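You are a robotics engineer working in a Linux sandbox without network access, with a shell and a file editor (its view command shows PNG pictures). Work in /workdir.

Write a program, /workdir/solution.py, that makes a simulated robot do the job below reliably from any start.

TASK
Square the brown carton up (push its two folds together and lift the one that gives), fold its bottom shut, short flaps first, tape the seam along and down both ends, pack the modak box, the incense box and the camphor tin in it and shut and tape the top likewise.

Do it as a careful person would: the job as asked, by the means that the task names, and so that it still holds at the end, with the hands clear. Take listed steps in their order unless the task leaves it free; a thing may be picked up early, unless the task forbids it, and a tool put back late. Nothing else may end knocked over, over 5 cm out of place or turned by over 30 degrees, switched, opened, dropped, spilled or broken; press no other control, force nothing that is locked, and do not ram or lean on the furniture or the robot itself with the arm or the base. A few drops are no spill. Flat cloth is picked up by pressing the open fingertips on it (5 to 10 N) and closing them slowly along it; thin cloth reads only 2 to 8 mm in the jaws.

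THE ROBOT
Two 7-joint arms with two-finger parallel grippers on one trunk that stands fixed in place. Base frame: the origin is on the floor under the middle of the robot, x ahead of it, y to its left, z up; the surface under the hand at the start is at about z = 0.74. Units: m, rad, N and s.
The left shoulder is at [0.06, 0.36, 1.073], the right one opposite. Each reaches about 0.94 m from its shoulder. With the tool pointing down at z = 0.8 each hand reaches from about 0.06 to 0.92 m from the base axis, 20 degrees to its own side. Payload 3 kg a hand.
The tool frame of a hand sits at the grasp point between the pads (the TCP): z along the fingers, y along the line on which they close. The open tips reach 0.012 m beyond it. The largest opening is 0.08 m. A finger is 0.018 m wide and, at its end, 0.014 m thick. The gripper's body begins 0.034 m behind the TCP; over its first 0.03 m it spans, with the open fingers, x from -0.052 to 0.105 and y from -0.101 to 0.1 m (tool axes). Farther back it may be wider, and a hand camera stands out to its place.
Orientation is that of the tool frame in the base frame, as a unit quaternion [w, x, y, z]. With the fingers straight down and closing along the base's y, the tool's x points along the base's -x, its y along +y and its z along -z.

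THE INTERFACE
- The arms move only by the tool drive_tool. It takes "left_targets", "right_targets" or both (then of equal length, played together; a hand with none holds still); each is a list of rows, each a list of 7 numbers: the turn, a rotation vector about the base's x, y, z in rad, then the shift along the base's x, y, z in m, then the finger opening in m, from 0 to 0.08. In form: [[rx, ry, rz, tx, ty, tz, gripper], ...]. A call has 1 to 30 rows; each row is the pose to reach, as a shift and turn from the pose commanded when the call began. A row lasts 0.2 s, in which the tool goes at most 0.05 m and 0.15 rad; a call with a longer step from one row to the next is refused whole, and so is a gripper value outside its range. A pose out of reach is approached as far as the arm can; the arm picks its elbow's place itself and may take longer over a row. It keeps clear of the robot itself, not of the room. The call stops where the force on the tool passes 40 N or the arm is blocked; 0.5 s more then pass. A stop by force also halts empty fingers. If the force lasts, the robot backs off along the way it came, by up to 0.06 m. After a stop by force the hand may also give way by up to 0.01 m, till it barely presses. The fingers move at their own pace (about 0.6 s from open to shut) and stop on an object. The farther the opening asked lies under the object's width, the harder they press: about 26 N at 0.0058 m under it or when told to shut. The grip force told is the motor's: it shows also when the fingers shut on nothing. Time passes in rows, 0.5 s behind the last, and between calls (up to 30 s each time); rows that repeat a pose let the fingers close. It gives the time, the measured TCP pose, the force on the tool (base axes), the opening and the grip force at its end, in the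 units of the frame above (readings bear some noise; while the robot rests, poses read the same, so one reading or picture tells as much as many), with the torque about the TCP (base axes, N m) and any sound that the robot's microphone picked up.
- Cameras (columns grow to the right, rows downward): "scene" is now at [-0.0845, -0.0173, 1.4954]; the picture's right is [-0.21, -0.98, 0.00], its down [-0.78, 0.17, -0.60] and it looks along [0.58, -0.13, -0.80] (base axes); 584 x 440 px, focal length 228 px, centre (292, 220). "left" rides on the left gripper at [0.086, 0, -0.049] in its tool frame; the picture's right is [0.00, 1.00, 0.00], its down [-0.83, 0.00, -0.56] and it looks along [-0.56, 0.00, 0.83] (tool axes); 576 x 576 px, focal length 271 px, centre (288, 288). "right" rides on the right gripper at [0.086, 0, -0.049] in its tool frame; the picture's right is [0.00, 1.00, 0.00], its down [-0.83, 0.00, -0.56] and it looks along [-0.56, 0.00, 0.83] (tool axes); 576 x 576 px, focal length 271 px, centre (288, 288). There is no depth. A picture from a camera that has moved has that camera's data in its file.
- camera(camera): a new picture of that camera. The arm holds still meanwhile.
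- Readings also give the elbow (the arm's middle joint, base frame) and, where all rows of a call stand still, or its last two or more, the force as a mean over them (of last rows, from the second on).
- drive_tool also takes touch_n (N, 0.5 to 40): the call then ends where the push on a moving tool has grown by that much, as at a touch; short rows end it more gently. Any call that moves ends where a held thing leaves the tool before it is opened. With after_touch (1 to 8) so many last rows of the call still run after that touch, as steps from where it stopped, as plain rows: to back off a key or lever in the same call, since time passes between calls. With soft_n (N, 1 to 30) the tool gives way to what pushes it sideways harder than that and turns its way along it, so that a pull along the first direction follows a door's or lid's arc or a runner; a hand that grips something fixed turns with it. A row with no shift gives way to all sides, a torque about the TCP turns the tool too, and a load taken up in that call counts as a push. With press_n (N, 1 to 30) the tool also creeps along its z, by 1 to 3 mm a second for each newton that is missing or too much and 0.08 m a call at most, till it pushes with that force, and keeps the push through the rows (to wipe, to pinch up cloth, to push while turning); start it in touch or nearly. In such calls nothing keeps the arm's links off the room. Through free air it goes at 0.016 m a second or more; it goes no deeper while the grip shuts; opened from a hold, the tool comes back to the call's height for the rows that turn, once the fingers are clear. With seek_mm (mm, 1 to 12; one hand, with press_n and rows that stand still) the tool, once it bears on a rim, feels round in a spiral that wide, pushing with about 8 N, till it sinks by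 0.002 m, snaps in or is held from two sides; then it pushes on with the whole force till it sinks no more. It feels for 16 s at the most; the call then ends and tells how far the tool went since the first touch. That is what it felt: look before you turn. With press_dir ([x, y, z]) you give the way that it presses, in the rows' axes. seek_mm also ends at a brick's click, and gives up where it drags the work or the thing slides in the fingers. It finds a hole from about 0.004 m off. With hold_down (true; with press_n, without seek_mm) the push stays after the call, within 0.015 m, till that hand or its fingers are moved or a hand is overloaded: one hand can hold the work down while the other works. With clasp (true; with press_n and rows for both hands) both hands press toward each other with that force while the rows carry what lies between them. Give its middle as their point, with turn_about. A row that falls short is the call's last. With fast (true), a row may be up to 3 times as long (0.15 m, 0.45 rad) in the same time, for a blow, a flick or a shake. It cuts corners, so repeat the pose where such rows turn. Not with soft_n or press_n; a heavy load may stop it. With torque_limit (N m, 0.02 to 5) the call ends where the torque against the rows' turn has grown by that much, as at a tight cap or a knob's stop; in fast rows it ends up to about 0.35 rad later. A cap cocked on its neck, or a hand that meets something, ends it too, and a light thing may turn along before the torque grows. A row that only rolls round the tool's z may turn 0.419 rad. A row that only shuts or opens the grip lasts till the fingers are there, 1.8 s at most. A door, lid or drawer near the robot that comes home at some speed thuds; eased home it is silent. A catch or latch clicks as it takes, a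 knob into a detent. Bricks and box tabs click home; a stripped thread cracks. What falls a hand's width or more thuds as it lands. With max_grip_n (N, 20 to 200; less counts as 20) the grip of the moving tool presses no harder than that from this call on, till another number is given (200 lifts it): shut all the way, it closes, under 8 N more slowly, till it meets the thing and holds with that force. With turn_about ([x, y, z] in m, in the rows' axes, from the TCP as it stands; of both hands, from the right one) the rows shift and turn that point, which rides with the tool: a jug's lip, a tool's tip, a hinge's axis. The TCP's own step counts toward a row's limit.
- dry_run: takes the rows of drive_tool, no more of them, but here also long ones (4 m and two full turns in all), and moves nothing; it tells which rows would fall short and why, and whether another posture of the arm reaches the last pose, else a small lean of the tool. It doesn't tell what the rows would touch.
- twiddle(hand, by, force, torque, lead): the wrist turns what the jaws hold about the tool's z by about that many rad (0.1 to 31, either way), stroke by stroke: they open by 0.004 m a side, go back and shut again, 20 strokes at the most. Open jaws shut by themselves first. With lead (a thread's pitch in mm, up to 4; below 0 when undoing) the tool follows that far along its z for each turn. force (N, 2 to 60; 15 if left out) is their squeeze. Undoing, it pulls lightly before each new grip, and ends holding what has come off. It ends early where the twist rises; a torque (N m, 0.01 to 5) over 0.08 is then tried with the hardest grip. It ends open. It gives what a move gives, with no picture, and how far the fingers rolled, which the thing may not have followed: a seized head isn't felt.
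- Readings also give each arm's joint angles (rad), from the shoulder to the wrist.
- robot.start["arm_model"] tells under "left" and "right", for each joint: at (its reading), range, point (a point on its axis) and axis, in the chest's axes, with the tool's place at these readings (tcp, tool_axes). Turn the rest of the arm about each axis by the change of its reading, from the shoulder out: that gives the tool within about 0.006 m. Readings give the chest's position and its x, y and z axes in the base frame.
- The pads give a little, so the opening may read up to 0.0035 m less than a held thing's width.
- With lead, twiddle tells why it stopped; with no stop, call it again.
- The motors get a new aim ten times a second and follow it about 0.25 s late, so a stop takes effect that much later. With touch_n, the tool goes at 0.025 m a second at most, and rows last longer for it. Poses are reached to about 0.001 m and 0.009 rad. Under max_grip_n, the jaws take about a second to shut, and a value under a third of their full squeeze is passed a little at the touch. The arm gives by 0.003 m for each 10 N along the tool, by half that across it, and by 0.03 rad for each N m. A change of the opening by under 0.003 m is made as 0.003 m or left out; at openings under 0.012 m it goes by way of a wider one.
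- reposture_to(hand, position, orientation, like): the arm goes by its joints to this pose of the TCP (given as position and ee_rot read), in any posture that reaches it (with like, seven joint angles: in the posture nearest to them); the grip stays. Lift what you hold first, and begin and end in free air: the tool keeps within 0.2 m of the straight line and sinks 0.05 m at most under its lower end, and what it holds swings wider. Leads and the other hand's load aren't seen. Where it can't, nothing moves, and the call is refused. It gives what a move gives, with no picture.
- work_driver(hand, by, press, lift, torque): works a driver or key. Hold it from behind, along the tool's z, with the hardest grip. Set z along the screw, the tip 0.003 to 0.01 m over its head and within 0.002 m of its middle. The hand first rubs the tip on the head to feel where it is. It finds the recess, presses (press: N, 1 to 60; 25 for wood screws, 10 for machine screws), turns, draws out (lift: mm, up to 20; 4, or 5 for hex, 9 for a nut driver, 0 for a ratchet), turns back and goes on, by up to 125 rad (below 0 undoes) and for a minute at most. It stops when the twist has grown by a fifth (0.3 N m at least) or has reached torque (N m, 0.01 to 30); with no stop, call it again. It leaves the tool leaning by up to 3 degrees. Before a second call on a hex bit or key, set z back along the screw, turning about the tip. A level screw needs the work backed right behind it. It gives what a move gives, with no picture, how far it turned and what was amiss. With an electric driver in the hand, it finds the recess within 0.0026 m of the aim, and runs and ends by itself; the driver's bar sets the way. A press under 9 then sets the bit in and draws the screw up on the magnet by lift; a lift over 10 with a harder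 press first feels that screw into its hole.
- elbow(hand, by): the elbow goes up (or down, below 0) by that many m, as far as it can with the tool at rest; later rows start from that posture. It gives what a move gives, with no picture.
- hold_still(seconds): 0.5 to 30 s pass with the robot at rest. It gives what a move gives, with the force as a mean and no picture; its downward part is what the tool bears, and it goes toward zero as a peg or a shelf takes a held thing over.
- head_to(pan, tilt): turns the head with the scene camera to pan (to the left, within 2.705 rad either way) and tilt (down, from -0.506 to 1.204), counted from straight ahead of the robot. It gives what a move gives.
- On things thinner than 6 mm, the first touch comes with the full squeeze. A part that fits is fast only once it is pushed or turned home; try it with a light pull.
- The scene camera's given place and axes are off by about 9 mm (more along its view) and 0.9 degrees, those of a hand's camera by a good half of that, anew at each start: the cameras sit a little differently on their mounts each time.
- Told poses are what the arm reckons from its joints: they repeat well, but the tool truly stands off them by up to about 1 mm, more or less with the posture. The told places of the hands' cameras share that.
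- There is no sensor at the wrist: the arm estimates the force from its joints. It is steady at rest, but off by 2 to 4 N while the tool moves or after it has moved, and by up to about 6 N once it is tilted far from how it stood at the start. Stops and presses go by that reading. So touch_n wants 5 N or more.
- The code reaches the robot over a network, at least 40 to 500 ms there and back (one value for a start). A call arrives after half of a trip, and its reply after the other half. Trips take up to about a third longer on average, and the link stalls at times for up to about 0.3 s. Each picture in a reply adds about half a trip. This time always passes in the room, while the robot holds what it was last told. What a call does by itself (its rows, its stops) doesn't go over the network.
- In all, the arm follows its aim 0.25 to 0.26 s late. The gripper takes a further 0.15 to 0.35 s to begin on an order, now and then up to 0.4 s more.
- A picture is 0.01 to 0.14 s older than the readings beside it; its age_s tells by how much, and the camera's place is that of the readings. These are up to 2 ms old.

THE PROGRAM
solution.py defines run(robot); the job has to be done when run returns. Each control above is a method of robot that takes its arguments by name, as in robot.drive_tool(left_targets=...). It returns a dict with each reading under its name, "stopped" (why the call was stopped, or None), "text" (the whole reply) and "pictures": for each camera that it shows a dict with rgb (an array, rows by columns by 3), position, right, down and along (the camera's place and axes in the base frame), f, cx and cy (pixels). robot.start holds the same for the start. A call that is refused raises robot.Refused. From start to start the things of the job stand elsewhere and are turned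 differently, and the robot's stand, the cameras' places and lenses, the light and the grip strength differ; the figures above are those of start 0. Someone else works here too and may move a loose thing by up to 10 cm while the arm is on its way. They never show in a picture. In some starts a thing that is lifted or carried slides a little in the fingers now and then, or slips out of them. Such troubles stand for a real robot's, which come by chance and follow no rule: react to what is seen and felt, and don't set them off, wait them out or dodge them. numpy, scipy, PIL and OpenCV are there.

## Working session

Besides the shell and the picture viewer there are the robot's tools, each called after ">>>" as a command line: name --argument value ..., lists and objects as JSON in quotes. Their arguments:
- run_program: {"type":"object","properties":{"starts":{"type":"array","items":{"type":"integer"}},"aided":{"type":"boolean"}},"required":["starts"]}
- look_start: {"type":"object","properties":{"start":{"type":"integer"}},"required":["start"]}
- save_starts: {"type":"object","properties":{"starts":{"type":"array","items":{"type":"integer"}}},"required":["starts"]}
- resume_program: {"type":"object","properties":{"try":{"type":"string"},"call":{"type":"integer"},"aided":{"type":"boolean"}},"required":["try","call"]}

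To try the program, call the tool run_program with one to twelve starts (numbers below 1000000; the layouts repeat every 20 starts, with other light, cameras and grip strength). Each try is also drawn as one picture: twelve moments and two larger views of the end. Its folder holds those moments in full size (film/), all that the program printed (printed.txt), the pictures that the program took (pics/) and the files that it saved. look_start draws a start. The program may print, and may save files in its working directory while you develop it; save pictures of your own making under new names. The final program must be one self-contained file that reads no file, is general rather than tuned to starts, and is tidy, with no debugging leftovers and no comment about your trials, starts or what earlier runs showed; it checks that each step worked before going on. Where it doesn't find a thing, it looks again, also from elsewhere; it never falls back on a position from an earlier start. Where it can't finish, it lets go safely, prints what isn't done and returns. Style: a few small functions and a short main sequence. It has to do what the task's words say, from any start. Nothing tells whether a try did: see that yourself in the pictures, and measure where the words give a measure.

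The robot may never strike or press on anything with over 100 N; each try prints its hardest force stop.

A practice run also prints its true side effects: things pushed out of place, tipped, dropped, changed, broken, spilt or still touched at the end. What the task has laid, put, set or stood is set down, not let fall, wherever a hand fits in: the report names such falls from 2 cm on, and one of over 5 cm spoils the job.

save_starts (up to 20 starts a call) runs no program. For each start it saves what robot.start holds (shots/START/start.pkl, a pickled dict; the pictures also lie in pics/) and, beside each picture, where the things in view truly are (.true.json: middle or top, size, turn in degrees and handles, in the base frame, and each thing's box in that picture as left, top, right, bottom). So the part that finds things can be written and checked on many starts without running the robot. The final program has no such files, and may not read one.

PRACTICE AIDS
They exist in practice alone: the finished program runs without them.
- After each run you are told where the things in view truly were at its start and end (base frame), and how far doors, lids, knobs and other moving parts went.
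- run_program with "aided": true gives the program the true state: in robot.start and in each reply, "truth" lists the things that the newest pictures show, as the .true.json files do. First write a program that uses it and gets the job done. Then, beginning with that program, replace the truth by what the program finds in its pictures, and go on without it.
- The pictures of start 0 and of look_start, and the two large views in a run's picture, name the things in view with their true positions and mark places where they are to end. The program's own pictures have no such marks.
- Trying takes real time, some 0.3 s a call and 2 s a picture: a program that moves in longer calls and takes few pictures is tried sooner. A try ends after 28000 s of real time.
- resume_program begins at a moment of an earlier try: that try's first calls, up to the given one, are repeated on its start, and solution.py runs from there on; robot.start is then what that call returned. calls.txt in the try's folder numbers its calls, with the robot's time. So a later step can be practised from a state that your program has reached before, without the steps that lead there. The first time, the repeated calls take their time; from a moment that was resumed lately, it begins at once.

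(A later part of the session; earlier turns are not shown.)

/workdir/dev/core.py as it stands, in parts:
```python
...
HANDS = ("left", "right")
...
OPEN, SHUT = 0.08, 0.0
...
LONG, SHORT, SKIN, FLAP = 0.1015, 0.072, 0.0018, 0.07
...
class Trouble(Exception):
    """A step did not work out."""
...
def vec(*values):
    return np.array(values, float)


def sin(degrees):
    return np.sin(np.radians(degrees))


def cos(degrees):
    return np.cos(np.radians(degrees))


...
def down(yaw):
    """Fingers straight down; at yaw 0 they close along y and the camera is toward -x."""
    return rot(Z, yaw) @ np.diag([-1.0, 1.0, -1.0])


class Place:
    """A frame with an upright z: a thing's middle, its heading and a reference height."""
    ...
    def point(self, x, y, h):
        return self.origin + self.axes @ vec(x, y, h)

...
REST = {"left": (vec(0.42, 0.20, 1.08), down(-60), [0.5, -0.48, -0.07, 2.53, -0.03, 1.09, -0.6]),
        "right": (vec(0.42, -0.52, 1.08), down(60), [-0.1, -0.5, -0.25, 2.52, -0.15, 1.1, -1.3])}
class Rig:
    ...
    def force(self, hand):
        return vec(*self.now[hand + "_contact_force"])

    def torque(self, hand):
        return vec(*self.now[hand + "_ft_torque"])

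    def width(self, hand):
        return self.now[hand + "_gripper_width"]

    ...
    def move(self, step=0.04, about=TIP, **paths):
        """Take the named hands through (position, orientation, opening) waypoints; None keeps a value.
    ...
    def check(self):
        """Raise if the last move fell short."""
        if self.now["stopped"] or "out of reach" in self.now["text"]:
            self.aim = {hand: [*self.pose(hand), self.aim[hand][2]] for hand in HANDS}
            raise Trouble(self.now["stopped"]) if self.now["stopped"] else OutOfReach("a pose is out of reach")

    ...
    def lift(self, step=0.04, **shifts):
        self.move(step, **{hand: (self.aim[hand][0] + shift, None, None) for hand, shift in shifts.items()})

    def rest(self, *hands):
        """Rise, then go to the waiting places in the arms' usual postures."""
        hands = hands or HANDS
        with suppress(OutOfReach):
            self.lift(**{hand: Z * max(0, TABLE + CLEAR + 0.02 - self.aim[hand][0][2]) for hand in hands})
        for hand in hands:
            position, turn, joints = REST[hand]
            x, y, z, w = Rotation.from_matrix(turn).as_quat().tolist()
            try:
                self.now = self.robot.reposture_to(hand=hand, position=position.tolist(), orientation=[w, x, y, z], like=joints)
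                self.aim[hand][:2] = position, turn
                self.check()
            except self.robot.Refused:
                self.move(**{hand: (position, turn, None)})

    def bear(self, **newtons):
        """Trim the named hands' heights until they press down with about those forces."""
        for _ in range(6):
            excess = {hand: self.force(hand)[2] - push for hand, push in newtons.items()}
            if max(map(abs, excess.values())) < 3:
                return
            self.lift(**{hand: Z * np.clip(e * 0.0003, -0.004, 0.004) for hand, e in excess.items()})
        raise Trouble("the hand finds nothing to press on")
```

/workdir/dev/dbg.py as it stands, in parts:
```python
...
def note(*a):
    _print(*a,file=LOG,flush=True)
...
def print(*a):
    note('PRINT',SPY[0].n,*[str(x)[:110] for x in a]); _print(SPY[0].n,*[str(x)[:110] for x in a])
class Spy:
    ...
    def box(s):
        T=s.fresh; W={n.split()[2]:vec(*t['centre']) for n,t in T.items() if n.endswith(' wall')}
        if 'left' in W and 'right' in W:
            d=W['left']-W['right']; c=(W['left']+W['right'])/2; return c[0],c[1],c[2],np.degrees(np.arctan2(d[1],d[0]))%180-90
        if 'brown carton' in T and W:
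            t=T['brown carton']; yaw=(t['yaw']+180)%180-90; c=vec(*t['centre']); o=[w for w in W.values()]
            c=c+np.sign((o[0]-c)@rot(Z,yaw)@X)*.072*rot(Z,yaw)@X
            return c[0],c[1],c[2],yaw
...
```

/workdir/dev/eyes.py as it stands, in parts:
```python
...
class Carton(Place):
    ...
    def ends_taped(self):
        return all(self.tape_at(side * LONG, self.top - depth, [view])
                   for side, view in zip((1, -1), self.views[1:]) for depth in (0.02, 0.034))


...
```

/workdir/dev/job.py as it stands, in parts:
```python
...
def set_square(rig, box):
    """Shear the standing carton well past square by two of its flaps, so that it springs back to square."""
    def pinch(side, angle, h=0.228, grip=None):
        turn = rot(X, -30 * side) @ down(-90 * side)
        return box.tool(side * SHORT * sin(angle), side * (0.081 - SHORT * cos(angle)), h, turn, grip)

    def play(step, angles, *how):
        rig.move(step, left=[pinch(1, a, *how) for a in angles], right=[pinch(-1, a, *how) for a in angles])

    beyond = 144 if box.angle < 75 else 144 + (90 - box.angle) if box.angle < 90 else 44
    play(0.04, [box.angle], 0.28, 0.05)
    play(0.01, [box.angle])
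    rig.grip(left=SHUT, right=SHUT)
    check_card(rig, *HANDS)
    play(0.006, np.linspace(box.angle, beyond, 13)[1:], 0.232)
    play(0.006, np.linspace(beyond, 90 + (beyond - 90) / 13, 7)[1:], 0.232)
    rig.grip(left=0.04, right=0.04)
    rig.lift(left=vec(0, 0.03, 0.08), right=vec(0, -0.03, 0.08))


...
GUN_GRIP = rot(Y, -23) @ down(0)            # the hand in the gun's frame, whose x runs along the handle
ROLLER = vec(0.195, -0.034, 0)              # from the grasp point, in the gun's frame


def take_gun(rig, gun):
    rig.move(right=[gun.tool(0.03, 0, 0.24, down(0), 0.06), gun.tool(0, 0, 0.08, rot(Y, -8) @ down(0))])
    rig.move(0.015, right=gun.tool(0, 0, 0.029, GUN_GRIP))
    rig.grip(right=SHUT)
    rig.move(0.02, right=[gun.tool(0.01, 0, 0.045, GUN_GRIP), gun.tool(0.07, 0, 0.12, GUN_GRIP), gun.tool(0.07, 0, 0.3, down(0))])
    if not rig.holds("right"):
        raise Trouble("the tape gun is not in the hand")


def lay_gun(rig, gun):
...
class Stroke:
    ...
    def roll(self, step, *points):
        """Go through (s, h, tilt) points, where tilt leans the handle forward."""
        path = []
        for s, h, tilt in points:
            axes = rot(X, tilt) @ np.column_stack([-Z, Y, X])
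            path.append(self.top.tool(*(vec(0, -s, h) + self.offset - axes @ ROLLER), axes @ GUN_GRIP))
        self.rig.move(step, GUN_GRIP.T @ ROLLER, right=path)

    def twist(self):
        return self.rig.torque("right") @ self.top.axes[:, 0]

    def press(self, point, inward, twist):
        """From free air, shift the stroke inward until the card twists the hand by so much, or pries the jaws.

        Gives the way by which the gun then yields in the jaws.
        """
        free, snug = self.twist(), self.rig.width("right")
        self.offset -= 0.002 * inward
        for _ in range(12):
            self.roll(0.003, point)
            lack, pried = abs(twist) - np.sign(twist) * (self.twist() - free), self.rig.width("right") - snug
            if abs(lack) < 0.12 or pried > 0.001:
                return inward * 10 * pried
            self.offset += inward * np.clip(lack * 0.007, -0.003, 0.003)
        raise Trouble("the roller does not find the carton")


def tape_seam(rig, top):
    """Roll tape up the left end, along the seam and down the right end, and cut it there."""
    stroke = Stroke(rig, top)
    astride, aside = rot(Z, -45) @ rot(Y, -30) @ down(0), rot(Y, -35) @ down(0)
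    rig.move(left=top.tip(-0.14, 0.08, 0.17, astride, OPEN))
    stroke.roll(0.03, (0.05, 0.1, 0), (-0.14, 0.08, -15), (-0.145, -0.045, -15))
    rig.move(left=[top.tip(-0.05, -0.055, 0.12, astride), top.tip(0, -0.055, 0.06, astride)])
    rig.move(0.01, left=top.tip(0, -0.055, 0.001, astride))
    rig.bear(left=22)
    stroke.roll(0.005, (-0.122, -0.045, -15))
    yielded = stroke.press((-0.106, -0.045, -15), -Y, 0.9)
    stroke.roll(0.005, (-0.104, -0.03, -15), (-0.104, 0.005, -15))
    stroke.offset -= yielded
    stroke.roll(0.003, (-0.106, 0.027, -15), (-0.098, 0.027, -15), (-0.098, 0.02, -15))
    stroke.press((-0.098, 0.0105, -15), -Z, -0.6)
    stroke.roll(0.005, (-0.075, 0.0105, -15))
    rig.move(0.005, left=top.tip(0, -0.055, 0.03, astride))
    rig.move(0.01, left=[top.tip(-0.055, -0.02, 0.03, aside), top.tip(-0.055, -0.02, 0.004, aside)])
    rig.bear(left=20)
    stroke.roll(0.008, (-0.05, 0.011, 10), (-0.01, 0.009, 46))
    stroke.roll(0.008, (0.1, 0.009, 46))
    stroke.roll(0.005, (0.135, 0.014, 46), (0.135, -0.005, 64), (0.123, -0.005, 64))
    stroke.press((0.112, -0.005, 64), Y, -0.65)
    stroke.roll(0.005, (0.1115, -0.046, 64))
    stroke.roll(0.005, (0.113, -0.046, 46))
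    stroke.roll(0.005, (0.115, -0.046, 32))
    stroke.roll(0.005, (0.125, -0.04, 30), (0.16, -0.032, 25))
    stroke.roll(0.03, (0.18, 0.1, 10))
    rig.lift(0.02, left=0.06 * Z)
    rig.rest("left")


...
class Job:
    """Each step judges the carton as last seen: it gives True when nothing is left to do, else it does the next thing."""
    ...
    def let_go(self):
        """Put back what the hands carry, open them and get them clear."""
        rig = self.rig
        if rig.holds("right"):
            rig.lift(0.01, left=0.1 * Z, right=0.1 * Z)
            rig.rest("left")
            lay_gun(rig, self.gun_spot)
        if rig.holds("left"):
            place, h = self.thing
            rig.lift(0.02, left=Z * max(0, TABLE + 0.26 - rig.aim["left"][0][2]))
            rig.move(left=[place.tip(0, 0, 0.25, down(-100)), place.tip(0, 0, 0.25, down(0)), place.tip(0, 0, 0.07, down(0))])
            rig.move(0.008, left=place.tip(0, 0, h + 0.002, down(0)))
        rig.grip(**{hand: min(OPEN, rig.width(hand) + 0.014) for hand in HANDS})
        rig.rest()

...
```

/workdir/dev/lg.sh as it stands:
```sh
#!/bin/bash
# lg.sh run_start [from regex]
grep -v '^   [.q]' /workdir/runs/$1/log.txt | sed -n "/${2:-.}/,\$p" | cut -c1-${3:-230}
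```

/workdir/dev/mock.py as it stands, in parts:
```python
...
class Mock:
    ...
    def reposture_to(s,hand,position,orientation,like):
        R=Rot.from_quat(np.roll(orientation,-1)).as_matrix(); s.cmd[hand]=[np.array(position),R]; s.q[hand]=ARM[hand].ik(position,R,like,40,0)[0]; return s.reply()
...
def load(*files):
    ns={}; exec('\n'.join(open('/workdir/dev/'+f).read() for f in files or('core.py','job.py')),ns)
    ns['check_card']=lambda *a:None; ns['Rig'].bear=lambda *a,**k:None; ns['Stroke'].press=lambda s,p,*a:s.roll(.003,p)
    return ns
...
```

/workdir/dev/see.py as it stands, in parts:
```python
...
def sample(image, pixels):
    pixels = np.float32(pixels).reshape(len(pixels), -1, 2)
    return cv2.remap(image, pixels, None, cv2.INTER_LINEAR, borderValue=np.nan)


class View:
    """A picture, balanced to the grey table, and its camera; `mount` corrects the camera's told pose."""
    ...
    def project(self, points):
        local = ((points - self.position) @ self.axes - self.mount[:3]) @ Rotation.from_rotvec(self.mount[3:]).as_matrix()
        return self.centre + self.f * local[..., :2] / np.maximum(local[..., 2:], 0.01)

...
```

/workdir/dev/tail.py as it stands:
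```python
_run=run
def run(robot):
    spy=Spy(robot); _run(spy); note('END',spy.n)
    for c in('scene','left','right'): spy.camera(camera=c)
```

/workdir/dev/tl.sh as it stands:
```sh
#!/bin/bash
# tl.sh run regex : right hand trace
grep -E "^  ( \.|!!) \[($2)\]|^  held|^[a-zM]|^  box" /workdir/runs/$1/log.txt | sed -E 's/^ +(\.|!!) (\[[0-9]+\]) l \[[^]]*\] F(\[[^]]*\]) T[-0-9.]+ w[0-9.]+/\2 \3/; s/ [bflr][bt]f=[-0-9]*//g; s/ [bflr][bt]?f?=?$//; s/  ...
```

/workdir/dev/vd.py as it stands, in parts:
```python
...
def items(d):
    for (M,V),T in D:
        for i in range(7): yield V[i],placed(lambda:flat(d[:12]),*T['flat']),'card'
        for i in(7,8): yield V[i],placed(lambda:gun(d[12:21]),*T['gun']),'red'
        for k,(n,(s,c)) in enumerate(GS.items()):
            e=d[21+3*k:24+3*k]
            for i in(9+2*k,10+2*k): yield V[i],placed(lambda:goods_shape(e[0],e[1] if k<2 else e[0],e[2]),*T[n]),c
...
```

```bash
cd /workdir/dev; for s in 40 41 42 43 44 45 46 47 48 49; do echo "== $s"; grep -hE "^(tape_seam|take_gun)" ../runs/068_start$s/log.txt | sed -E 's/[0-9]+:r/r/g; s/[0-9]+:s/s/g; s/^take_gun.*G/G/; s/tape_seam//' | tr '\n' '|'; echo; grep -hE "^[a-z_]+ [0-9]+-[0-9]+ F" ../runs/068_start$s/log.txt | awk '{split(substr($3,2),f,"/"); if (f[1]>28||f[2]>28||($4 ~ /^[lr]\(/ && $1!="tape_seam")) printf "%s %s %s %s; ", $1,$3,$4,$5}'; grep -h "^content" ../runs/068_start$s/log.txt | awk '{printf "%s ",$NF}'; echo; done
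```

```text
== 40
G30| 156-192 F20/11 r rr r rr r rr r r snap|G30| 406-435 F20/8 r r r r rrr r rr r rsnap, r snap|
square_up F29/26  ; fold_long F13/18 r(0.11, 4); fold_long F12/20 r(0.1, 4); 0.0 55.8 0.0 23.2 0.0 0.0 6.4 
== 41
G35| 157-189 F21/13 l(0.06, 1) r rr r rrr r rr r r snap|G35| 383-414 F21/17 l(0.11, 1) r r r r rrr rrr r rsnap, r snap|
slide F10/18 r(0.14, 4); slide F11/18 r(0.14, 4); 0.0 52.2 0.0 25.6 0.0 7.6 
== 42
G43| 158-190 F20/11 r rr r rrr r rr r r snap|G44| 383-417 F21/17 r rr r r rr rrr r rsnap, r snap|
fold_long F8/17 r(0.11, 4); fold_long F6/24 r(0.11, 4); 0.0 54.2 0.0 21.4 0.0 8.5 
== 43
G44| 156-194 F22/13 l(0.03, 1) r rr r rrr r rr r r snap|G45| 388-419 F20/10 l(0.1, 1) r rr r rrr r rr r rsnap, r snap|
slide F12/13 r(0.12, 4); take_gun F2/6 r(0.02, 6); lay_gun F2/7 r(0.02, 6); slide F10/13 r(0.12, 4); slide F13/15 r(0.12, 4); take_gun F2/6 r(0.01, 6); lay_gun F4/6 r(0.02, 6); 0.1 55.5 0.0 23.5 0.0 6.7 
== 44
G26| 158-190 F21/10 r rr r r rrr r rr r r snap|G27| 383-417 F21/10 r r r r rrr r rr r rsnap, r snap|
set_squar F19/17 r(0.11, 4); fold_long F12/19 r(0.08, 4); slide F12/16 r(0.09, 4); slide F10/13 r(0.09, 4); fold_long F10/22 r(0.1, 4); slide F12/20 r(0.09, 4); 0.0 54.8 0.0 29.8 0.0 8.2 
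== 45
G26|G26| 176-227 F22/35 l(0.0, 1) r r r r rrrrr rr snap|G27| 251-290 F21/10 l(-0.0, 1) r r r r rrr r rr r r snap|G27| 483-486 F4/9|
slide F11/14 r(0.11, 4); take_gun F3/4 r(0.01, 6); tape_seam F22/35 l(0.0, 1); slide F10/12 r(0.1, 4); slide F11/14 r(0.1, 4); take_gun F2/6 r(0.01, 6); 0.2 52.3 0.0 22.0 0.0 12.3 
== 46
G26| 157-198 F19/18 l(0.01, 1) r r r r r r rr r rr r r snap|G26| 391-425 F21/10 l(0.08, 1) rsnap, r snap, rr r r rrr r rr r rsnap, r snap|
slide F10/13 r(0.12, 4); square_up F27/29  ; set_squar F15/16 r(0.11, 4); slide F11/15 r(0.11, 4); take_gun F3/6 r(0.14, 4); slide F9/14 r(0.1, 4); pack F16/3 l(0.01, 4); slide F12/16 r(0.1, 4); 0.3 52.6 0.0 23.8 0.0 8.2 
== 47
G36| 159-194 F21/9 r rr r rrr r rr r r snap|G37| 388-422 F21/19 r rr r rrr rrr r rsnap, r snap|
fold_long F7/19 r(0.14, 4); 0.3 57.7 0.0 23.5 0.0 7.3 
== 48
G35| 157-189 F20/9 l(0.0, 1) r rr r rrr r rr r r snap|G35| 382-412 F20/8 l(0.08, 1) r rrr r rrr r rr r rsnap, r snap|
square_up F28/29  ; set_squar F18/18 r(0.11, 4); slide F12/16 r(0.11, 4); slide F8/15 r(0.11, 4); slide F11/16 r(0.1, 4); 0.2 54.6 0.0 24.6 0.0 7.7 
== 49
G36|G36| 178-211 F21/9 r rr r rrr r rr r r snap|G36| 404-436 F22/9 r rr r rrr r rr r rsnap, r snap|
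fold_long F11/18 r(0.08, 4); fold_long F14/19 r(0.1, 4); 0.2 55.5 0.0 25.1 0.0 7.7 
```

```bash
cd /workdir/dev; grep -E "\[(15[3-6]|48[0-7])\]|held (15|48)" -A1 ../runs/068_start45/log.txt | grep -v "^--" | cut -c1-400 | sed -E 's/ [bflr][bt]f=[-0-9]*//g' | tail -22; ./lg.sh 068_start45 | grep -E "red1|take_gun|lay_gun|held" | cut -c1-100
```

```text
  held 155 red tape gun [-48.  18.  21.  37.   0. -16.] w0.0219
   . [155] l [0.42 0.2  1.08] F[ 1. -2. -1.] T0.29 w0.0799 r [ 0.419 -0.474  0.769] F[4. 0. 0.] T-0.02 w0.0219 (0.379,-0.171,0.859,-36) 
   q [ 0.47 -0.48 -0.04  2.53 -0.02  1.09 -0.61] [-1.13  0.6   0.76  2.87  0.35 -0.57 -0.9 ]
  !! [156] l [0.42 0.2  1.08] F[ 1. -2. -2.] T0.14 w0.0799 r [ 0.49  -0.472  0.904] F[ 2. -0. -0.] T0.07 w0.0000 (0.379,-0.171,0.859,-36) stopped in row 9 (right hand): the held thing left the tool; the commanded pose is now the measured one
  !q [ 0.47 -0.48 -0.04  2.53 -0.02  1.09 -0.61] [-1.44 -0.13  1.3   2.71  0.81  0.24 -0.93]
   . [480] l [0.42 0.2  1.08] F[ 2. -0.  0.] T-0.06 w0.0799 r [ 0.419 -0.471  0.82 ] F[ 1.  0. -2.] T0.08 w0.0599 (0.380,-0.171,0.790,-34) 
   q [ 0.46 -0.48 -0.04  2.53 -0.02  1.09 -0.61] [-0.19  0.11 -0.01  2.84  0.55  0.06 -0.78]
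   . [481] l [0.42 0.2  1.08] F[ 2.  0. -0.] T0.09 w0.0799 r [ 0.419 -0.471  0.769] F[ 2.  1. -0.] T-0.23 w0.0599 (0.380,-0.171,0.790,-34) 
   q [ 0.46 -0.48 -0.04  2.53 -0.02  1.09 -0.61] [-1.09  0.58  0.72  2.87  0.32 -0.57 -0.85]
  held 482 red tape gun [-48.  17.  20.  38.   1. -16.] w0.0219
   . [482] l [0.42 0.2  1.08] F[ 2.  0. -0.] T0.12 w0.0799 r [ 0.419 -0.471  0.769] F[ 2. -1.  1.] T-0.03 w0.0219 (0.380,-0.171,0.790,-34) 
   q [ 0.46 -0.48 -0.04  2.53 -0.02  1.09 -0.61] [-1.08  0.58  0.72  2.87  0.32 -0.57 -0.85]
   . [483] l [0.42 0.2  1.08] F[1. 1. 0.] T-0.07 w0.0799 r [ 0.488 -0.468  1.041] F[ 0. -1. -6.] T0.11 w0.0219 (0.380,-0.171,0.790,-34) 
   q [ 0.46 -0.48 -0.04  2.53 -0.02  1.09 -0.61] [-1.36 -0.56  1.04  2.42  0.54  1.1  -0.71]
   . [484] l [ 0.309 -0.02   1.017] F[-1.  3. -2.] T-0.23 w0.0799 r [ 0.488 -0.468  1.04 ] F[ 1.  1. -4.] T-0.27 w0.0219 (0.380,-0.171,0.790,-34) 
   q [ 1.03 -0.35 -0.01  2.75  0.62  0.3  -0.92] [-1.36 -0.57  1.04  2.43  0.55  1.09 -0.71]
   . [485] l [ 0.309 -0.02   1.017] F[-0.  3. -2.] T-0.16 w0.0799 r [0.509 0.018 0.972] F[ 1. -1. -8.] T-0.05 w0.0219 (0.380,-0.171,0.790,-34) 
   q [ 1.03 -0.35 -0.02  2.75  0.62  0.3  -0.93] [-2.02 -0.99  2.08  1.48  1.41  2.28  0.8 ]
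  !! [486] l [ 0.308 -0.096  0.994] F[ 0.  3. -3.] T-0.29 w0.0799 r [0.509 0.017 0.972] F[ 1. -2. -8.] T0.04 w0.0219 (0.380,-0.171,0.790,-34) left hand out of reach, approached as far as the arm can: row 3 (row 3: the arm would meet the other arm; short by 0.023 m and 0.0 rad)
  !q [ 1.96 -0.16 -0.89  2.6   0.26  0.15 -0.59] [-2.03 -0.99  2.09  1.48  1.42  2.28  0.8 ]
  !! [487] l [ 0.308 -0.095  1.033] F[-0.  1. -2.] T-0.17 w0.0799 r [0.509 0.018 1.018] F[ 2. -1. -7.] T-0.18 w0.0219 (0.380,-0.171,0.790,-34) left hand out of reach, approached as far as the arm can: row 5 (row 5: the arm would meet the other arm; short by 0.006 m and 0.0 rad)
  !q [ 1.76 -0.25 -0.72  2.58  0.06  0.26 -0.42] [-2.02 -0.93  2.06  1.46  1.41  2.32  0.86]
  see 23 red1 0.416 -0.470 2.1 q0.83 err -3 4 0
  see 148 red1 0.416 -0.470 2.0 q0.83 err -3 4 0
  see 150 red1 0.419 -0.473 2.0 q1.00 err 0 1 0
  see 152 red1 0.419 -0.474 2.0 q0.98 err 0 -0 0
  held 155 red tape gun [-48.  18.  21.  37.   0. -16.] w0.0219
  !! [156] l [0.42 0.2  1.08] F[ 1. -2. -2.] T0.14 w0.0799 r [ 0.49  -0.472  0.904] F[ 2. -0. -0.] T
take_gun 152-156 F3/4 r(0.01, 6) G26
PRINT 156 Mishap: stopped in row 9 (right hand): the held thing left the tool; the commanded pose is
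  see 168 red1 0.457 -0.535 10.3 q0.83 err -9 11 -5
  see 170 red1 0.465 -0.546 14.7 q0.99 err -0 -0 -0
  see 172 red1 0.466 -0.546 14.8 q0.98 err 1 -1 -0
take_gun 172-176 F2/8 G26
  held 200 red tape gun [-51.  10.  20.  38.   5. -16.] w0.0243
  held 204 red tape gun [-31.  11.  14.  57.  11. -22.] w0.0254
  held 206 red tape gun [-32.  16.   7.  58.   3. -20.] w0.0227
  held 220 red tape gun [-33.  14.   7.  58.   6. -19.] w0.0235
  held 223 red tape gun [-32.  17.   8.  58.   0. -19.] w0.0219
lay_gun 227-231 F2/6
  see 243 red1 0.396 -0.467 2.3 q0.83 err -2 4 0
  see 245 red1 0.399 -0.471 1.9 q1.00 err 1 -0 -0
  see 247 red1 0.399 -0.471 1.9 q0.98 err 1 -0 -0
  held 250 red tape gun [-48.  17.  21.  38.   1. -16.] w0.0219
take_gun 247-251 F3/6 G27
  held 265 red tape gun [-48.  20.  22.  36.  -2. -15.] w0.0227
  held 268 red tape gun [-50.  17.  22.  36.  -0. -15.] w0.0219
  held 282 red tape gun [-50.  14.  21.  37.   3. -15.] w0.0230
  held 287 red tape gun [-50.  17.  21.  36.   0. -15.] w0.0219
  held 291 red tape gun [-49.  17.  25.  34.  -0. -17.] w0.0219
lay_gun 290-294 F3/5
  held 358 modak box [ 1.  0. 22.] w0.0548
  held 383 incense box [ 3. -0.  6.] w0.0440
  held 408 camphor tin [ 3.  0. 20.] w0.0475
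  held 409 camphor tin [ 2. -0. 24.] w0.0467
  see 475 red1 0.416 -0.467 2.2 q0.83 err -2 4 0
  see 477 red1 0.418 -0.470 2.1 q0.99 err 0 1 0
  see 479 red1 0.419 -0.471 2.0 q0.98 err 1 -0 -0
  held 482 red tape gun [-48.  17.  20.  38.   1. -16.] w0.0219
take_gun 479-483 F2/6 r(0.01, 6) G27
```

```bash
cd /workdir/dev; ./tl.sh 068_start45 '18[3-9]|19[0-9]|20[0-9]' | sed -n '/^\[183\]/,/^\[209\]/p' | sed -E 's/\] \[[^]]*\] r/]/' | cut -c1-125;  grep -A1 -E "\[(176|178|190)\]" ../runs/068_start45/log.txt | grep "  q" | cut -d']' -f2; ./lg.sh 068_start45 | grep "box 23[0-9]\|box 30[0-9]" | cut -c1-120; ./lg.sh 068_start40 | sed -n '/content camphor/,/^fold_sh/p' | cut -c1-120
```

```text
[183] [0.513 0.016 1.042] F[ 1. -1. -8.] T-0.09 w0.0219 (0.378,-0.170,0.859,-36) 
[184] [ 0.5 -0.003 1.042] F[ 0. -2. -7.] T-0.01 w0.0219 (0.378,-0.170,0.859,-36) 
[185] [ 0.492 -0.014 1.042] F[ 1. 0. -7.] T0.57 w0.0219 (0.378,-0.170,0.859,-36) 
[186] [ 0.491 -0.015 1.042] F[ 2. -0. -7.] T0.68 w0.0219 (0.378,-0.170,0.859,-36) rip
[187] [ 0.491 -0.017 1.042] F[ 2. 1. -7.] T0.76 w0.0221 (0.378,-0.170,0.859,-36) 
[188] [ 0.49 -0.017 1.042] F[ 1. 1. -8.] T0.81 w0.0224 (0.378,-0.170,0.859,-36) 
[189] [ 0.488 -0.019 1.092] F[ 2. 1. -8.] T0.43 w0.0224 (0.378,-0.170,0.859,-36) rip
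[190] [ 0.487 -0.02 1.107] F[ 0. -0. -7.] T-0.13 w0.0219 (0.378,-0.170,0.859,-36) 
[191] [ 0.487 -0.02 1.1 ] F[ 1. 0. -3.] T-0.13 w0.0219 (0.378,-0.170,0.859,-36) 
[192] [ 0.488 -0.019 1.099] F[1. 2. 4.] T-0.28 w0.0219 (0.378,-0.170,0.859,-36) rip
[193] [ 0.488 -0.019 1.099] F[ 2. 5. 11.] T-0.41 w0.0219 (0.377,-0.170,0.859,-35) 
[194] [ 0.488 -0.019 1.098] F[ 2. 7. 16.] T-0.46 w0.0219 (0.377,-0.170,0.859,-36) 
[195] [ 0.489 -0.018 1.098] F[ 3. 9. 20.] T-0.47 w0.0219 (0.377,-0.170,0.859,-36) 
[196] [ 0.49 -0.018 1.097] F[ 3. 11. 23.] T-0.42 w0.0221 (0.377,-0.170,0.859,-36) 
[197] [ 0.49 -0.017 1.097] F[ 3. 12. 26.] T-0.53 w0.0221 (0.377,-0.170,0.859,-36) 
[198] [ 0.49 -0.017 1.097] F[ 4. 14. 30.] T-0.54 w0.0221 (0.377,-0.170,0.859,-36) 
[199] [ 0.491 -0.016 1.096] F[ 4. 14. 32.] T-0.82 w0.0221 (0.377,-0.170,0.859,-36) 
 held 200 red tape gun [-51. 10. 20. 38. 5. -16.] w0.0243
[200] [ 0.473 -0.039 1.084] F[ 0. -0. 3.] T-0.80 w0.0243 (0.378,-0.170,0.859,-36) rip
[201] [ 0.474 -0.039 1.084] F[ 0. -1. 3.] T-0.84 w0.0243 (0.377,-0.170,0.859,-36) 
[202] [ 0.473 -0.039 1.084] F[0. 0. 3.] T-0.91 w0.0243 (0.378,-0.170,0.859,-36) 
[203] [ 0.473 -0.039 1.084] F[0. 0. 2.] T-0.90 w0.0243 (0.378,-0.171,0.859,-36) 
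 held 204 red tape gun [-31. 11. 14. 57. 11. -22.] w0.0254
[204] [ 0.34 -0.226 1.087] F[-1. -5. 28.] T1.46 w0.0254 (0.378,-0.171,0.859,-36) rip, rip, rip, rip, rip
[205] [ 0.319 -0.254 1.071] F[ 0. -3. 32.] T2.81 w0.0275 (0.378,-0.171,0.859,-36) 
 held 206 red tape gun [-32. 16. 7. 58. 3. -20.] w0.0227
[206] [ 0.254 -0.343 1.061] F[ 2. -0. -4.] T-0.21 w0.0227 (0.378,-0.171,0.859,-36) rip, rip
[207] [ 0.215 -0.397 1.003] F[ 1. -1. -2.] T-0.12 w0.0224 (0.378,-0.171,0.859,-36) 
[208] [ 0.221 -0.39 1.003] F[ 1. -2. -3.] T0.01 w0.0224 (0.378,-0.171,0.859,-36) 
[209] [ 0.222 -0.388 1.002] F[-0. -1. -2.] T-0.09 w0.0224 (0.378,-0.171,0.859,-36) 
 [-0.56 -0.1   0.22  2.27  0.02  0.97 -0.62
 [-0.05  0.65  0.58  1.54  0.63  1.72  1.22
 [-0.14  0.45  0.6   1.65  0.7   1.83  1.23
  box 239 0.379 -0.169 -35.6 top0.167 a88 [87. 89. 83. 89.] T q 97 97 (0.378,-0.171,0.859,-35) bbf=90 fbf=90 ftf=5 lbf=9
  box 302 0.378 -0.170 -35.6 top0.167 a88 [83. 84. 83. 83.] TE q 98 98 (0.378,-0.171,0.859,-36) bbf=90 fbf=90 ftf=5 lbf=
content camphor tin 0.0
  see 303 green1 0.596 -0.021 212.0 q1.00 err 1 -4 0
  see 305 green1 0.595 -0.019 -89.2 q1.00 err 0 -2 0
  see 307 green1 0.594 -0.019 -90.8 q0.99 err -1 -2 0
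pack 307-312 F2/3
PRINT 312 Mishap: the camphor tin is not in the hand
  box 320 0.459 -0.279 -0.8 top0.098 a92 [-49. -52.   0.   2.]  q 94 (0.460,-0.279,0.790,-1) bbf=90 btf=-47 fbf=90 ftf=-
content camphor tin 0.0
  see 324 green1 0.677 0.028 -89.2 q1.00 err -1 -5 0
  see 326 green1 0.677 0.031 -87.6 q1.00 err -1 -2 0
  see 328 green1 0.676 0.031 -88.6 q0.97 err -2 -2 0
  held 332 camphor tin [ 3. -0. 19.] w0.0473
pack 328-337 F20/3
  box 345 0.459 -0.279 -0.7 top0.098 a92 [-49. -52.  -0.   2.]  q 94 (0.460,-0.279,0.790,-1) bbf=90 btf=-47 fbf=90 ftf=-
content camphor tin 6.4
fold_shor 345-349 F8/11
```

```bash
cd /workdir/dev; ./lg.sh 068_start45 | grep "box 47" | cut -c1-100; python3 - <<'E'
s=open('job.py').read()
old=s[s.index("    def press(self"):s.index("def tape_seam")]
new='''    def press(self, point, inward, twist):
        """From free air, shift the stroke inward until the card twists the hand by so much, bears it or pries its jaws.

        Gives the way by which the gun then yields in the jaws.
        """
        free, snug = self.load(inward), self.rig.width("right")
        self.offset -= 0.002 * inward
        for _ in range(12):
            self.roll(0.003, point)
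            lack, pried = 1 - max((self.load(inward) - free) / (twist, 12)), self.rig.width("right") - snug
            if abs(lack) < 0.17 or pried > 0.001:
                return inward * 10 * pried
            self.offset += inward * np.clip(lack * 0.005, -0.003, 0.003)
        raise Trouble("the roller does not find the carton")


'''
s=s.replace(old,new)
s=s.replace('''    def twist(self):
        return self.rig.torque("right") @ self.top.axes[:, 0]
''','''    def load(self, inward):
        """The torque across the seam and the push against the inward way."""
        return vec(self.rig.torque("right") @ self.top.axes[:, 0], -self.rig.force("right") @ self.top.axes @ inward)
''')
s=s.replace("beyond = 144 if box.angle < 75 else 144 +","beyond = 142 if box.angle < 75 else 142 +")
s=s.replace('''        raise Trouble("the tape gun is not in the hand")
''','''        raise Trouble("the tape gun is not in the hand")
    rig.reposture("right", *ARMED)
''')
s=s.replace('''ROLLER = vec(0.195, -0.034, 0)              # from the grasp point, in the gun's frame
''','''ROLLER = vec(0.195, -0.034, 0)              # from the grasp point, in the gun's frame
ARMED = vec(0.46, -0.47, 1.06), down(10), [-0.42, -0.45, 0.15, 2.55, 0.07, 1.02, -0.5]     # where the stroke sets out from
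''')
open('job.py','w').write(s)
s=open('core.py').read()
old=s[s.index("        for hand in hands:\n            position, turn, joints"):s.index("    def bear(")]
new='''        for hand in hands:
            self.reposture(hand, *REST[hand])

    def reposture(self, hand, position, turn, joints):
        """Go to a pose through free air and arrive with about those joint angles."""
        x, y, z, w = Rotation.from_matrix(turn).as_quat().tolist()
        try:
            self.now = self.robot.reposture_to(hand=hand, position=position.tolist(), orientation=[w, x, y, z], like=joints)
            self.aim[hand][:2] = position, turn
            self.check()
        except self.robot.Refused:
            self.move(**{hand: (position, turn, None)})

'''
s=s.replace(old,new)
open('core.py','w').write(s)
E
sed -n '/^def tape_seam/,/^def turn_over/p' job.py | head -n -2 | sed 's/def tape_seam/def tape_probe/' > _probe.py
python3 - <<'E'
s=open('/workdir/dev/_probe.py').read()
s=s.replace("(-0.145, -0.045, -15)","(-0.145, -0.02, -15)").replace("(-0.122, -0.045, -15)","(-0.122, -0.02, -15)")
s=s.replace("""    yielded = stroke.press((-0.106, -0.045, -15), -Y, 0.9)
""","""    yielded = stroke.press((-0.106, -0.02, -15), -Y, 0.9)
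    for d in range(23,48,3): note('depth',d); stroke.roll(0.005,(-0.1055,-d/1e3,-15))
""")
s=s.replace("""    stroke.roll(0.005, (0.1115, -0.046, 64))
""","""    for d in range(13,48,3): note('depth',d); stroke.roll(0.005,(0.1115,-d/1e3,64))
""")
open('/workdir/dev/_probe.py','w').write(s)
E
cat > part.sh <<'E'
#!/bin/bash
# part.sh run_for_mounts 'body' [extra file]
cd /workdir/dev
M=$(python3 -c "import glob,json;print(json.load(open(sorted(glob.glob('/workdir/runs/$1/see_*.json'))[0]))['mounts'])")
cat > _part.py <<EOT
def run(robot):
    job=Job(Spy(robot)); rig=job.rig; eyes=job.eyes; pic=lambda c='scene':rig.robot.camera(camera=c)
    for m,v in zip(eyes.mounts.values(),$M): m[:]=v
    for h in HANDS:
        if rig.now[h+'_grasp_force']>5: rig.aim[h][2]=SHUT
    try:
$(echo "$2" | sed 's/^/        /')
    except Trouble as e: print('TROUBLE',e); pic(); pic('left'); pic('right')
EOT
./build.sh core.py see.py eyes.py job.py dbg.py $3 _part.py
E
```

```text
  box 471 0.380 -0.170 -34.6 top0.098 a93 [51. 49. 81. 80.]  q 96 84 (0.380,-0.171,0.790,-34) btf=50
```

```bash
cd /workdir/dev; ./part.sh 068_start45 'pic(); box=Place(.380,-.170,-34.6); gun=Place(.419,-.471,2.0)
take_gun(rig,gun); tape_probe(rig,box.raised(UPRIGHT_TOP)); lay_gun(rig,gun); rig.rest(); eyes.carton(box,TOP[3:])' _probe.py; sed -n '478,481p' ../runs/068_start45/calls.txt | cut -c1-100
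```

```text
478 821.9 s drive_tool
479 822.0 s camera
480 824.5 s drive_tool
481 826.7 s drive_tool
```

>>> resume_program --try "068_start45" --call 479 --aided true

```text
start 45: the program ran to its end; ended at 955 s after 75 calls; force stops 0; side effects: none; picture: runs/069_start45/film.png
truly, at the start (base frame, m): brown carton middle [0.442, -0.055, 0.742], turned -97.0 degrees; modak box middle [0.366, 0.155, 0.76], turned -96.0 degrees; brown carton inside top [0.4, -0.049, 0.813], turned -97.0 degrees; incense box middle [0.487, 0.15, 0.755], turned -104.0 degrees; camphor tin middle [0.566, 0.173, 0.757], turned -74.0 degrees; carton leaflet middle [0.744, -0.112, 0.873], turned -102.0 degrees; brown carton back top flap middle [0.507, -0.204, 0.751], turned to 0.0 degrees (shut 90.0, open 0.0); brown carton front top flap middle [0.525, -0.065, 0.742], turned to 0.0 degrees (shut 90.0, open 0.0); brown carton back wall middle [0.424, -0.193, 0.751], turned to 178.0 degrees (shut 90.0, open 0.0); brown carton left top flap middle [0.525, -0.035, 0.748], turned to 0.0 degrees (shut 90.0, open 0.0); red tape gun middle [0.471, -0.454, 0.769], turned 2.0 degrees; brown carton left wall middle [0.446, -0.025, 0.748], turned to 2.0 degrees (shut 90.0, open 0.0); brown carton back bottom flap middle [0.341, -0.182, 0.751], turned to 0.0 degrees (shut 90.0, open 0.0); brown carton left bottom flap middle [0.366, -0.014, 0.748], turned to 0.0 degrees (shut 90.0, open 0.0); brown carton front bottom flap middle [0.359, -0.044, 0.742], turned to 0.0 degrees (shut 90.0, open 0.0)
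truly, at the end (base frame, m): brown carton middle [0.438, -0.209, 0.79], turned -121.0 degrees; brown carton right top flap middle [0.339, -0.23, 0.834], turned to 89.9 degrees (shut 90.0, open 0.0); brown carton left top flap middle [0.41, -0.118, 0.834], turned to 89.9 degrees (shut 90.0, open 0.0); brown carton back top flap middle [0.342, -0.158, 0.838], turned to 90.3 degrees (shut 90.0, open 0.0); brown carton front top flap middle [0.407, -0.19, 0.838], turned to 90.3 degrees (shut 90.0, open 0.0); brown carton right wall middle [0.322, -0.262, 0.79], turned to 87.5 degrees (shut 90.0, open 0.0); brown carton left wall middle [0.427, -0.087, 0.79], turned to 87.5 degrees (shut 90.0, open 0.0); brown carton back wall middle [0.311, -0.14, 0.79], turned to 92.5 degrees (shut 90.0, open 0.0); carton leaflet middle [0.744, -0.112, 0.873], turned -102.0 degrees
truly, parts that move: brown carton back top flap turns from 90 (shut) to 0 (open) degrees: 0 at the start, -96 to 90.3 on the way, 90.3 at the end; brown carton front top flap turns from 90 (shut) to 0 (open) degrees: 0 at the start, -100.4 to 90.3 on the way, 90.3 at the end; brown carton back wall turns from 90 (shut) to 0 (open) degrees: 178 at the start, 45 to 178 on the way, 92.5 at the end; brown carton left top flap turns from 90 (shut) to 0 (open) degrees: 0 at the start, -1.2 to 107.9 on the way, 89.9 at the end; brown carton left wall turns from 90 (shut) to 0 (open) degrees: 2 at the start, 2 to 135 on the way, 87.5 at the end; brown carton back bottom flap turns from 90 (shut) to 0 (open) degrees: 0 at the start, -9.8 to 90.4 on the way, 90 at the end; brown carton left bottom flap turns from 90 (shut) to 0 (open) degrees: 0 at the start, -9.9 to 106.4 on the way, 89.7 at the end; brown carton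 front bottom flap turns from 90 (shut) to 0 (open) degrees: 0 at the start, -0.5 to 90.4 on the way, 90 at the end
```

```bash
cd /workdir/dev; grep -E "^depth|\]  *l " ../runs/069_start45/log.txt | awk '/^depth/{d=$2; next} /rip|snap|!!/{match($0,/\[[0-9]+\]/); n=substr($0,RSTART,RLENGTH); match($0,/(rip|snap|out of|stopped).*/); print n, "depth", d, substr($0,RSTART,60)} {d=""}'; ./lg.sh 069_start45 | grep -v "^depth\|held" | cut -c1-150;  grep -A1 -E "\[(5|7|8|9)\]" ../runs/069_start45/log.txt | grep "  q"
```

```text
[16] depth  rip
[26] depth 35 rip
[29] depth 44 snap, rip
[31] depth  snap, rip, rip
[33] depth  rip
[35] depth  rip
[40] depth  rip, rip, rip
[41] depth  rip
[42] depth  rip, rip
[44] depth  rip
[46] depth 13 rip
[51] depth 28 rip
[54] depth 37 snap, rip
[58] depth  rip, snap
take_gun 1-6 F4/7 r(0.01, 6) G26
lay_gun 64-68 F4/3
  box 75 0.375 -0.173 -31.0 top0.098 a93 [83. 84. 82. 82.] TE q 96 96 (0.374,-0.174,0.790,-31) btf=90 fbf=90 ftf=90 lbf=90 ltf=90 rtf=90 rw=88
   q [ 0.46 -0.48 -0.04  2.53 -0.02  1.09 -0.61] [-1.33 -0.54  1.01  2.43  0.51  1.08 -0.68]
   q [ 1.06 -0.35 -0.04  2.75  0.61  0.3  -0.92] [-0.46 -0.4   0.18  2.51  0.08  1.03 -0.52]
   q [ 1.06 -0.35 -0.05  2.75  0.61  0.3  -0.92] [0.   0.69 0.53 1.56 0.61 1.69 1.16]
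   q [ 1.05  0.39  0.12  2.16  0.76  0.11 -0.98] [0.   0.7  0.53 1.55 0.62 1.69 1.16]
```

```bash
cd /workdir/dev; cat > ep.py <<'E'
import glob,json,sys
for f in ('core.py','see.py','eyes.py'): exec(open('/workdir/dev/'+f).read())
def looks(run):
    pics=[(json.load(open(f)),f) for f in sorted(glob.glob(f'/workdir/runs/{run}/pics/*.json')) if 'true' not in f]
    for f in sorted(glob.glob(f'/workdir/runs/{run}/see_*.json')):
        s=json.load(open(f)); n=int(f[-8:-5]); idx=[i for i,(j,_) in enumerate(pics) if np.allclose(j['position'],s['pos'][2],atol=2e-4)]
        i=min(idx,key=lambda i:abs(int(pics[i][1].split('/')[-1][:3])-n))
        yield n,s,[(pics[k],m) for k,m in zip((i-2,i-1,i),s['mounts'])]
def views(L): return [View({**j,'rgb':cv2.imread(f[:-4]+'png')[...,::-1]},vec(*m)) for (j,f),m in L]
if __name__=='__main__':
  for run in sys.argv[1:]:
    for n,s,L in looks(run):
        if len(s['folds']) and min(s['folds'][:2])>70 and abs(s['place'][2])>20:
            V=views(L); P=Place(*s['place']); out=[]
            for side,v in zip((1,-1),V[1:]):
                r=[]
                for d in np.arange(.008,.066,.004):
                    a,b,c,e=sample(v.saturation,v.project(np.array([P.point(x,side*LONG,s['top']-d) for x in (-.045,-.012,.012,.045)])))[:,0]
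                    r.append(str(int(np.clip(min(b-a,c-e)*25,0,9))))
                out.append(''.join(r))
            print(run,n,s['top'],*out)
E
python3 ep.py 066_start26 065_start26 067_start26 069_start45 068_start4{0,1,2,3,4,5,6,7,8,9} 2>&1 | tail -30
```

```text
066_start26 48 0.167 888888778877631 000000000000000
065_start26 54 0.167 887778888877641 356666665421000
067_start26 54 0.167 888877778887630 356666666666664
069_start45 75 0.098 356767677666666 355665555555544
068_start40 204 0.167 688788887777642 445455554445554
068_start40 447 0.098 577777777776666 345655555555555
068_start41 201 0.167 888888888887631 566666655556653
068_start41 426 0.098 677777777777777 456655555555555
068_start42 202 0.167 788888888888741 466666666666665
068_start42 429 0.098 677777777777766 456666666655555
068_start43 206 0.167 888888777877521 355555544445544
068_start43 431 0.098 677777777777666 455545555555555
068_start44 202 0.167 887888777777641 566776666666654
068_start44 429 0.098 577777776676666 456665555555555
068_start45 239 0.167 777888777888751 000000000000000
068_start45 302 0.167 688877778777751 455555554434443
068_start46 210 0.167 788878877777631 566666666555665
068_start46 437 0.098 567777766666666 566655555566544
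068_start47 206 0.167 888888888887630 566666666666664
068_start47 434 0.098 577777777777777 456665555555555
068_start48 201 0.167 788888877778741 555556655555554
068_start48 424 0.098 567777777766666 455555555555554
068_start49 223 0.167 888888788887741 666666665666653
068_start49 448 0.098 677777777777666 566665555665555
```

```bash
cd /workdir/dev; python3 - <<'E'
s=open('job.py').read()
s=s.replace("return inward * 10 * pried","return 10 * pried")
s=s.replace("(-0.145, -0.045, -15)","(-0.145, -0.043, -15)").replace("(-0.122, -0.045, -15)","(-0.122, -0.043, -15)").replace("(-0.106, -0.045, -15)","(-0.106, -0.043, -15)")
s=s.replace("    stroke.offset -= yielded\n","    stroke.offset += yielded * Y\n")
s=s.replace("""    stroke.press((0.112, -0.005, 64), Y, -0.65)
    stroke.roll(0.005, (0.1115, -0.046, 64))
    stroke.roll(0.005, (0.113, -0.046, 46))
    stroke.roll(0.005, (0.115, -0.046, 32))
""","""    yielded = stroke.press((0.112, -0.005, 64), Y, -0.65)
    stroke.offset += 0.7 * yielded * Z
    stroke.roll(0.005, (0.1115, -0.042, 64))
    stroke.roll(0.005, (0.113, -0.042, 46))
    stroke.roll(0.005, (0.115, -0.042, 32))
""")
s=s.replace("""            rig.lift(0.01, left=0.1 * Z, right=0.1 * Z)
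""","""            with suppress(OutOfReach):
                rig.lift(0.01, left=0.1 * Z, right=0.1 * Z)
""")
open('job.py','w').write(s)
s=open('eyes.py').read()
s=s.replace("for depth in (0.02, 0.034))","for depth in (0.016, 0.032, 0.048))")
open('eyes.py','w').write(s)
E
cat > gd.py <<'E'
import glob,json,sys,numpy as np
for run in sys.argv[1:]:
    out={}
    for f in sorted(glob.glob(f'/workdir/runs/{run}/see_*.json')):
        s=json.load(open(f)); n=int(f[-8:-5])
        if s['top']!=.098: continue
        for k in (n-2,n-1,n):
            for g in glob.glob(f'/workdir/runs/{run}/truth_{k:03d}_*.json'):
                for name,t in json.load(open(g)).items():
                    if name.split()[0] in('modak','incense','camphor'):
                        x,y,a=s['place']; a=np.radians(a); d=np.array(t['centre'])-[x,y,.74]; d[:2]=np.array([[np.cos(a),np.sin(a)],[-np.sin(a),np.cos(a)]])@d[:2]
                        if abs(d[1])<.12: out[name[:3]]=(*(d*1e3).round().astype(int).tolist(),round((t['yaw']-s['place'][2]+90)%180-90))
    print(run,out)
E
python3 gd.py 068_start4{0,1,2,3,4,5,6,7,8,9}; ./build.sh core.py see.py eyes.py job.py dbg.py tail.py
```

```text
068_start40 {'mod': (2, -44, 27, -89), 'inc': (2, -45, 62, -89), 'cam': (3, 35, 24, -68)}
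068_start41 {'mod': (4, -42, 27, -89), 'inc': (3, -43, 62, 90), 'cam': (7, 36, 25, -85)}
068_start42 {'mod': (3, -47, 27, 90), 'inc': (3, -48, 62, 90), 'cam': (6, 28, 24, -77)}
068_start43 {'mod': (2, -43, 27, 90), 'inc': (3, -42, 62, 90), 'cam': (5, 37, 25, -73)}
068_start44 {'mod': (3, -46, 27, -90), 'inc': (3, -45, 62, 89), 'cam': (5, 34, 24, -54)}
068_start45 {'mod': (4, -44, 27, 90), 'inc': (4, -44, 62, 90), 'cam': (12, 33, 24, -61)}
068_start46 {'mod': (4, -45, 27, -90), 'inc': (2, -45, 62, -90), 'cam': (6, 34, 24, -59)}
068_start47 {'mod': (2, -46, 27, -89), 'inc': (2, -45, 62, 90), 'cam': (4, 30, 24, -42)}
068_start48 {'mod': (3, -46, 27, -89), 'inc': (3, -44, 62, -90), 'cam': (7, 29, 24, -85)}
068_start49 {'mod': (1, -44, 27, 89), 'inc': (2, -42, 62, -89), 'cam': (6, 38, 25, -43)}
```

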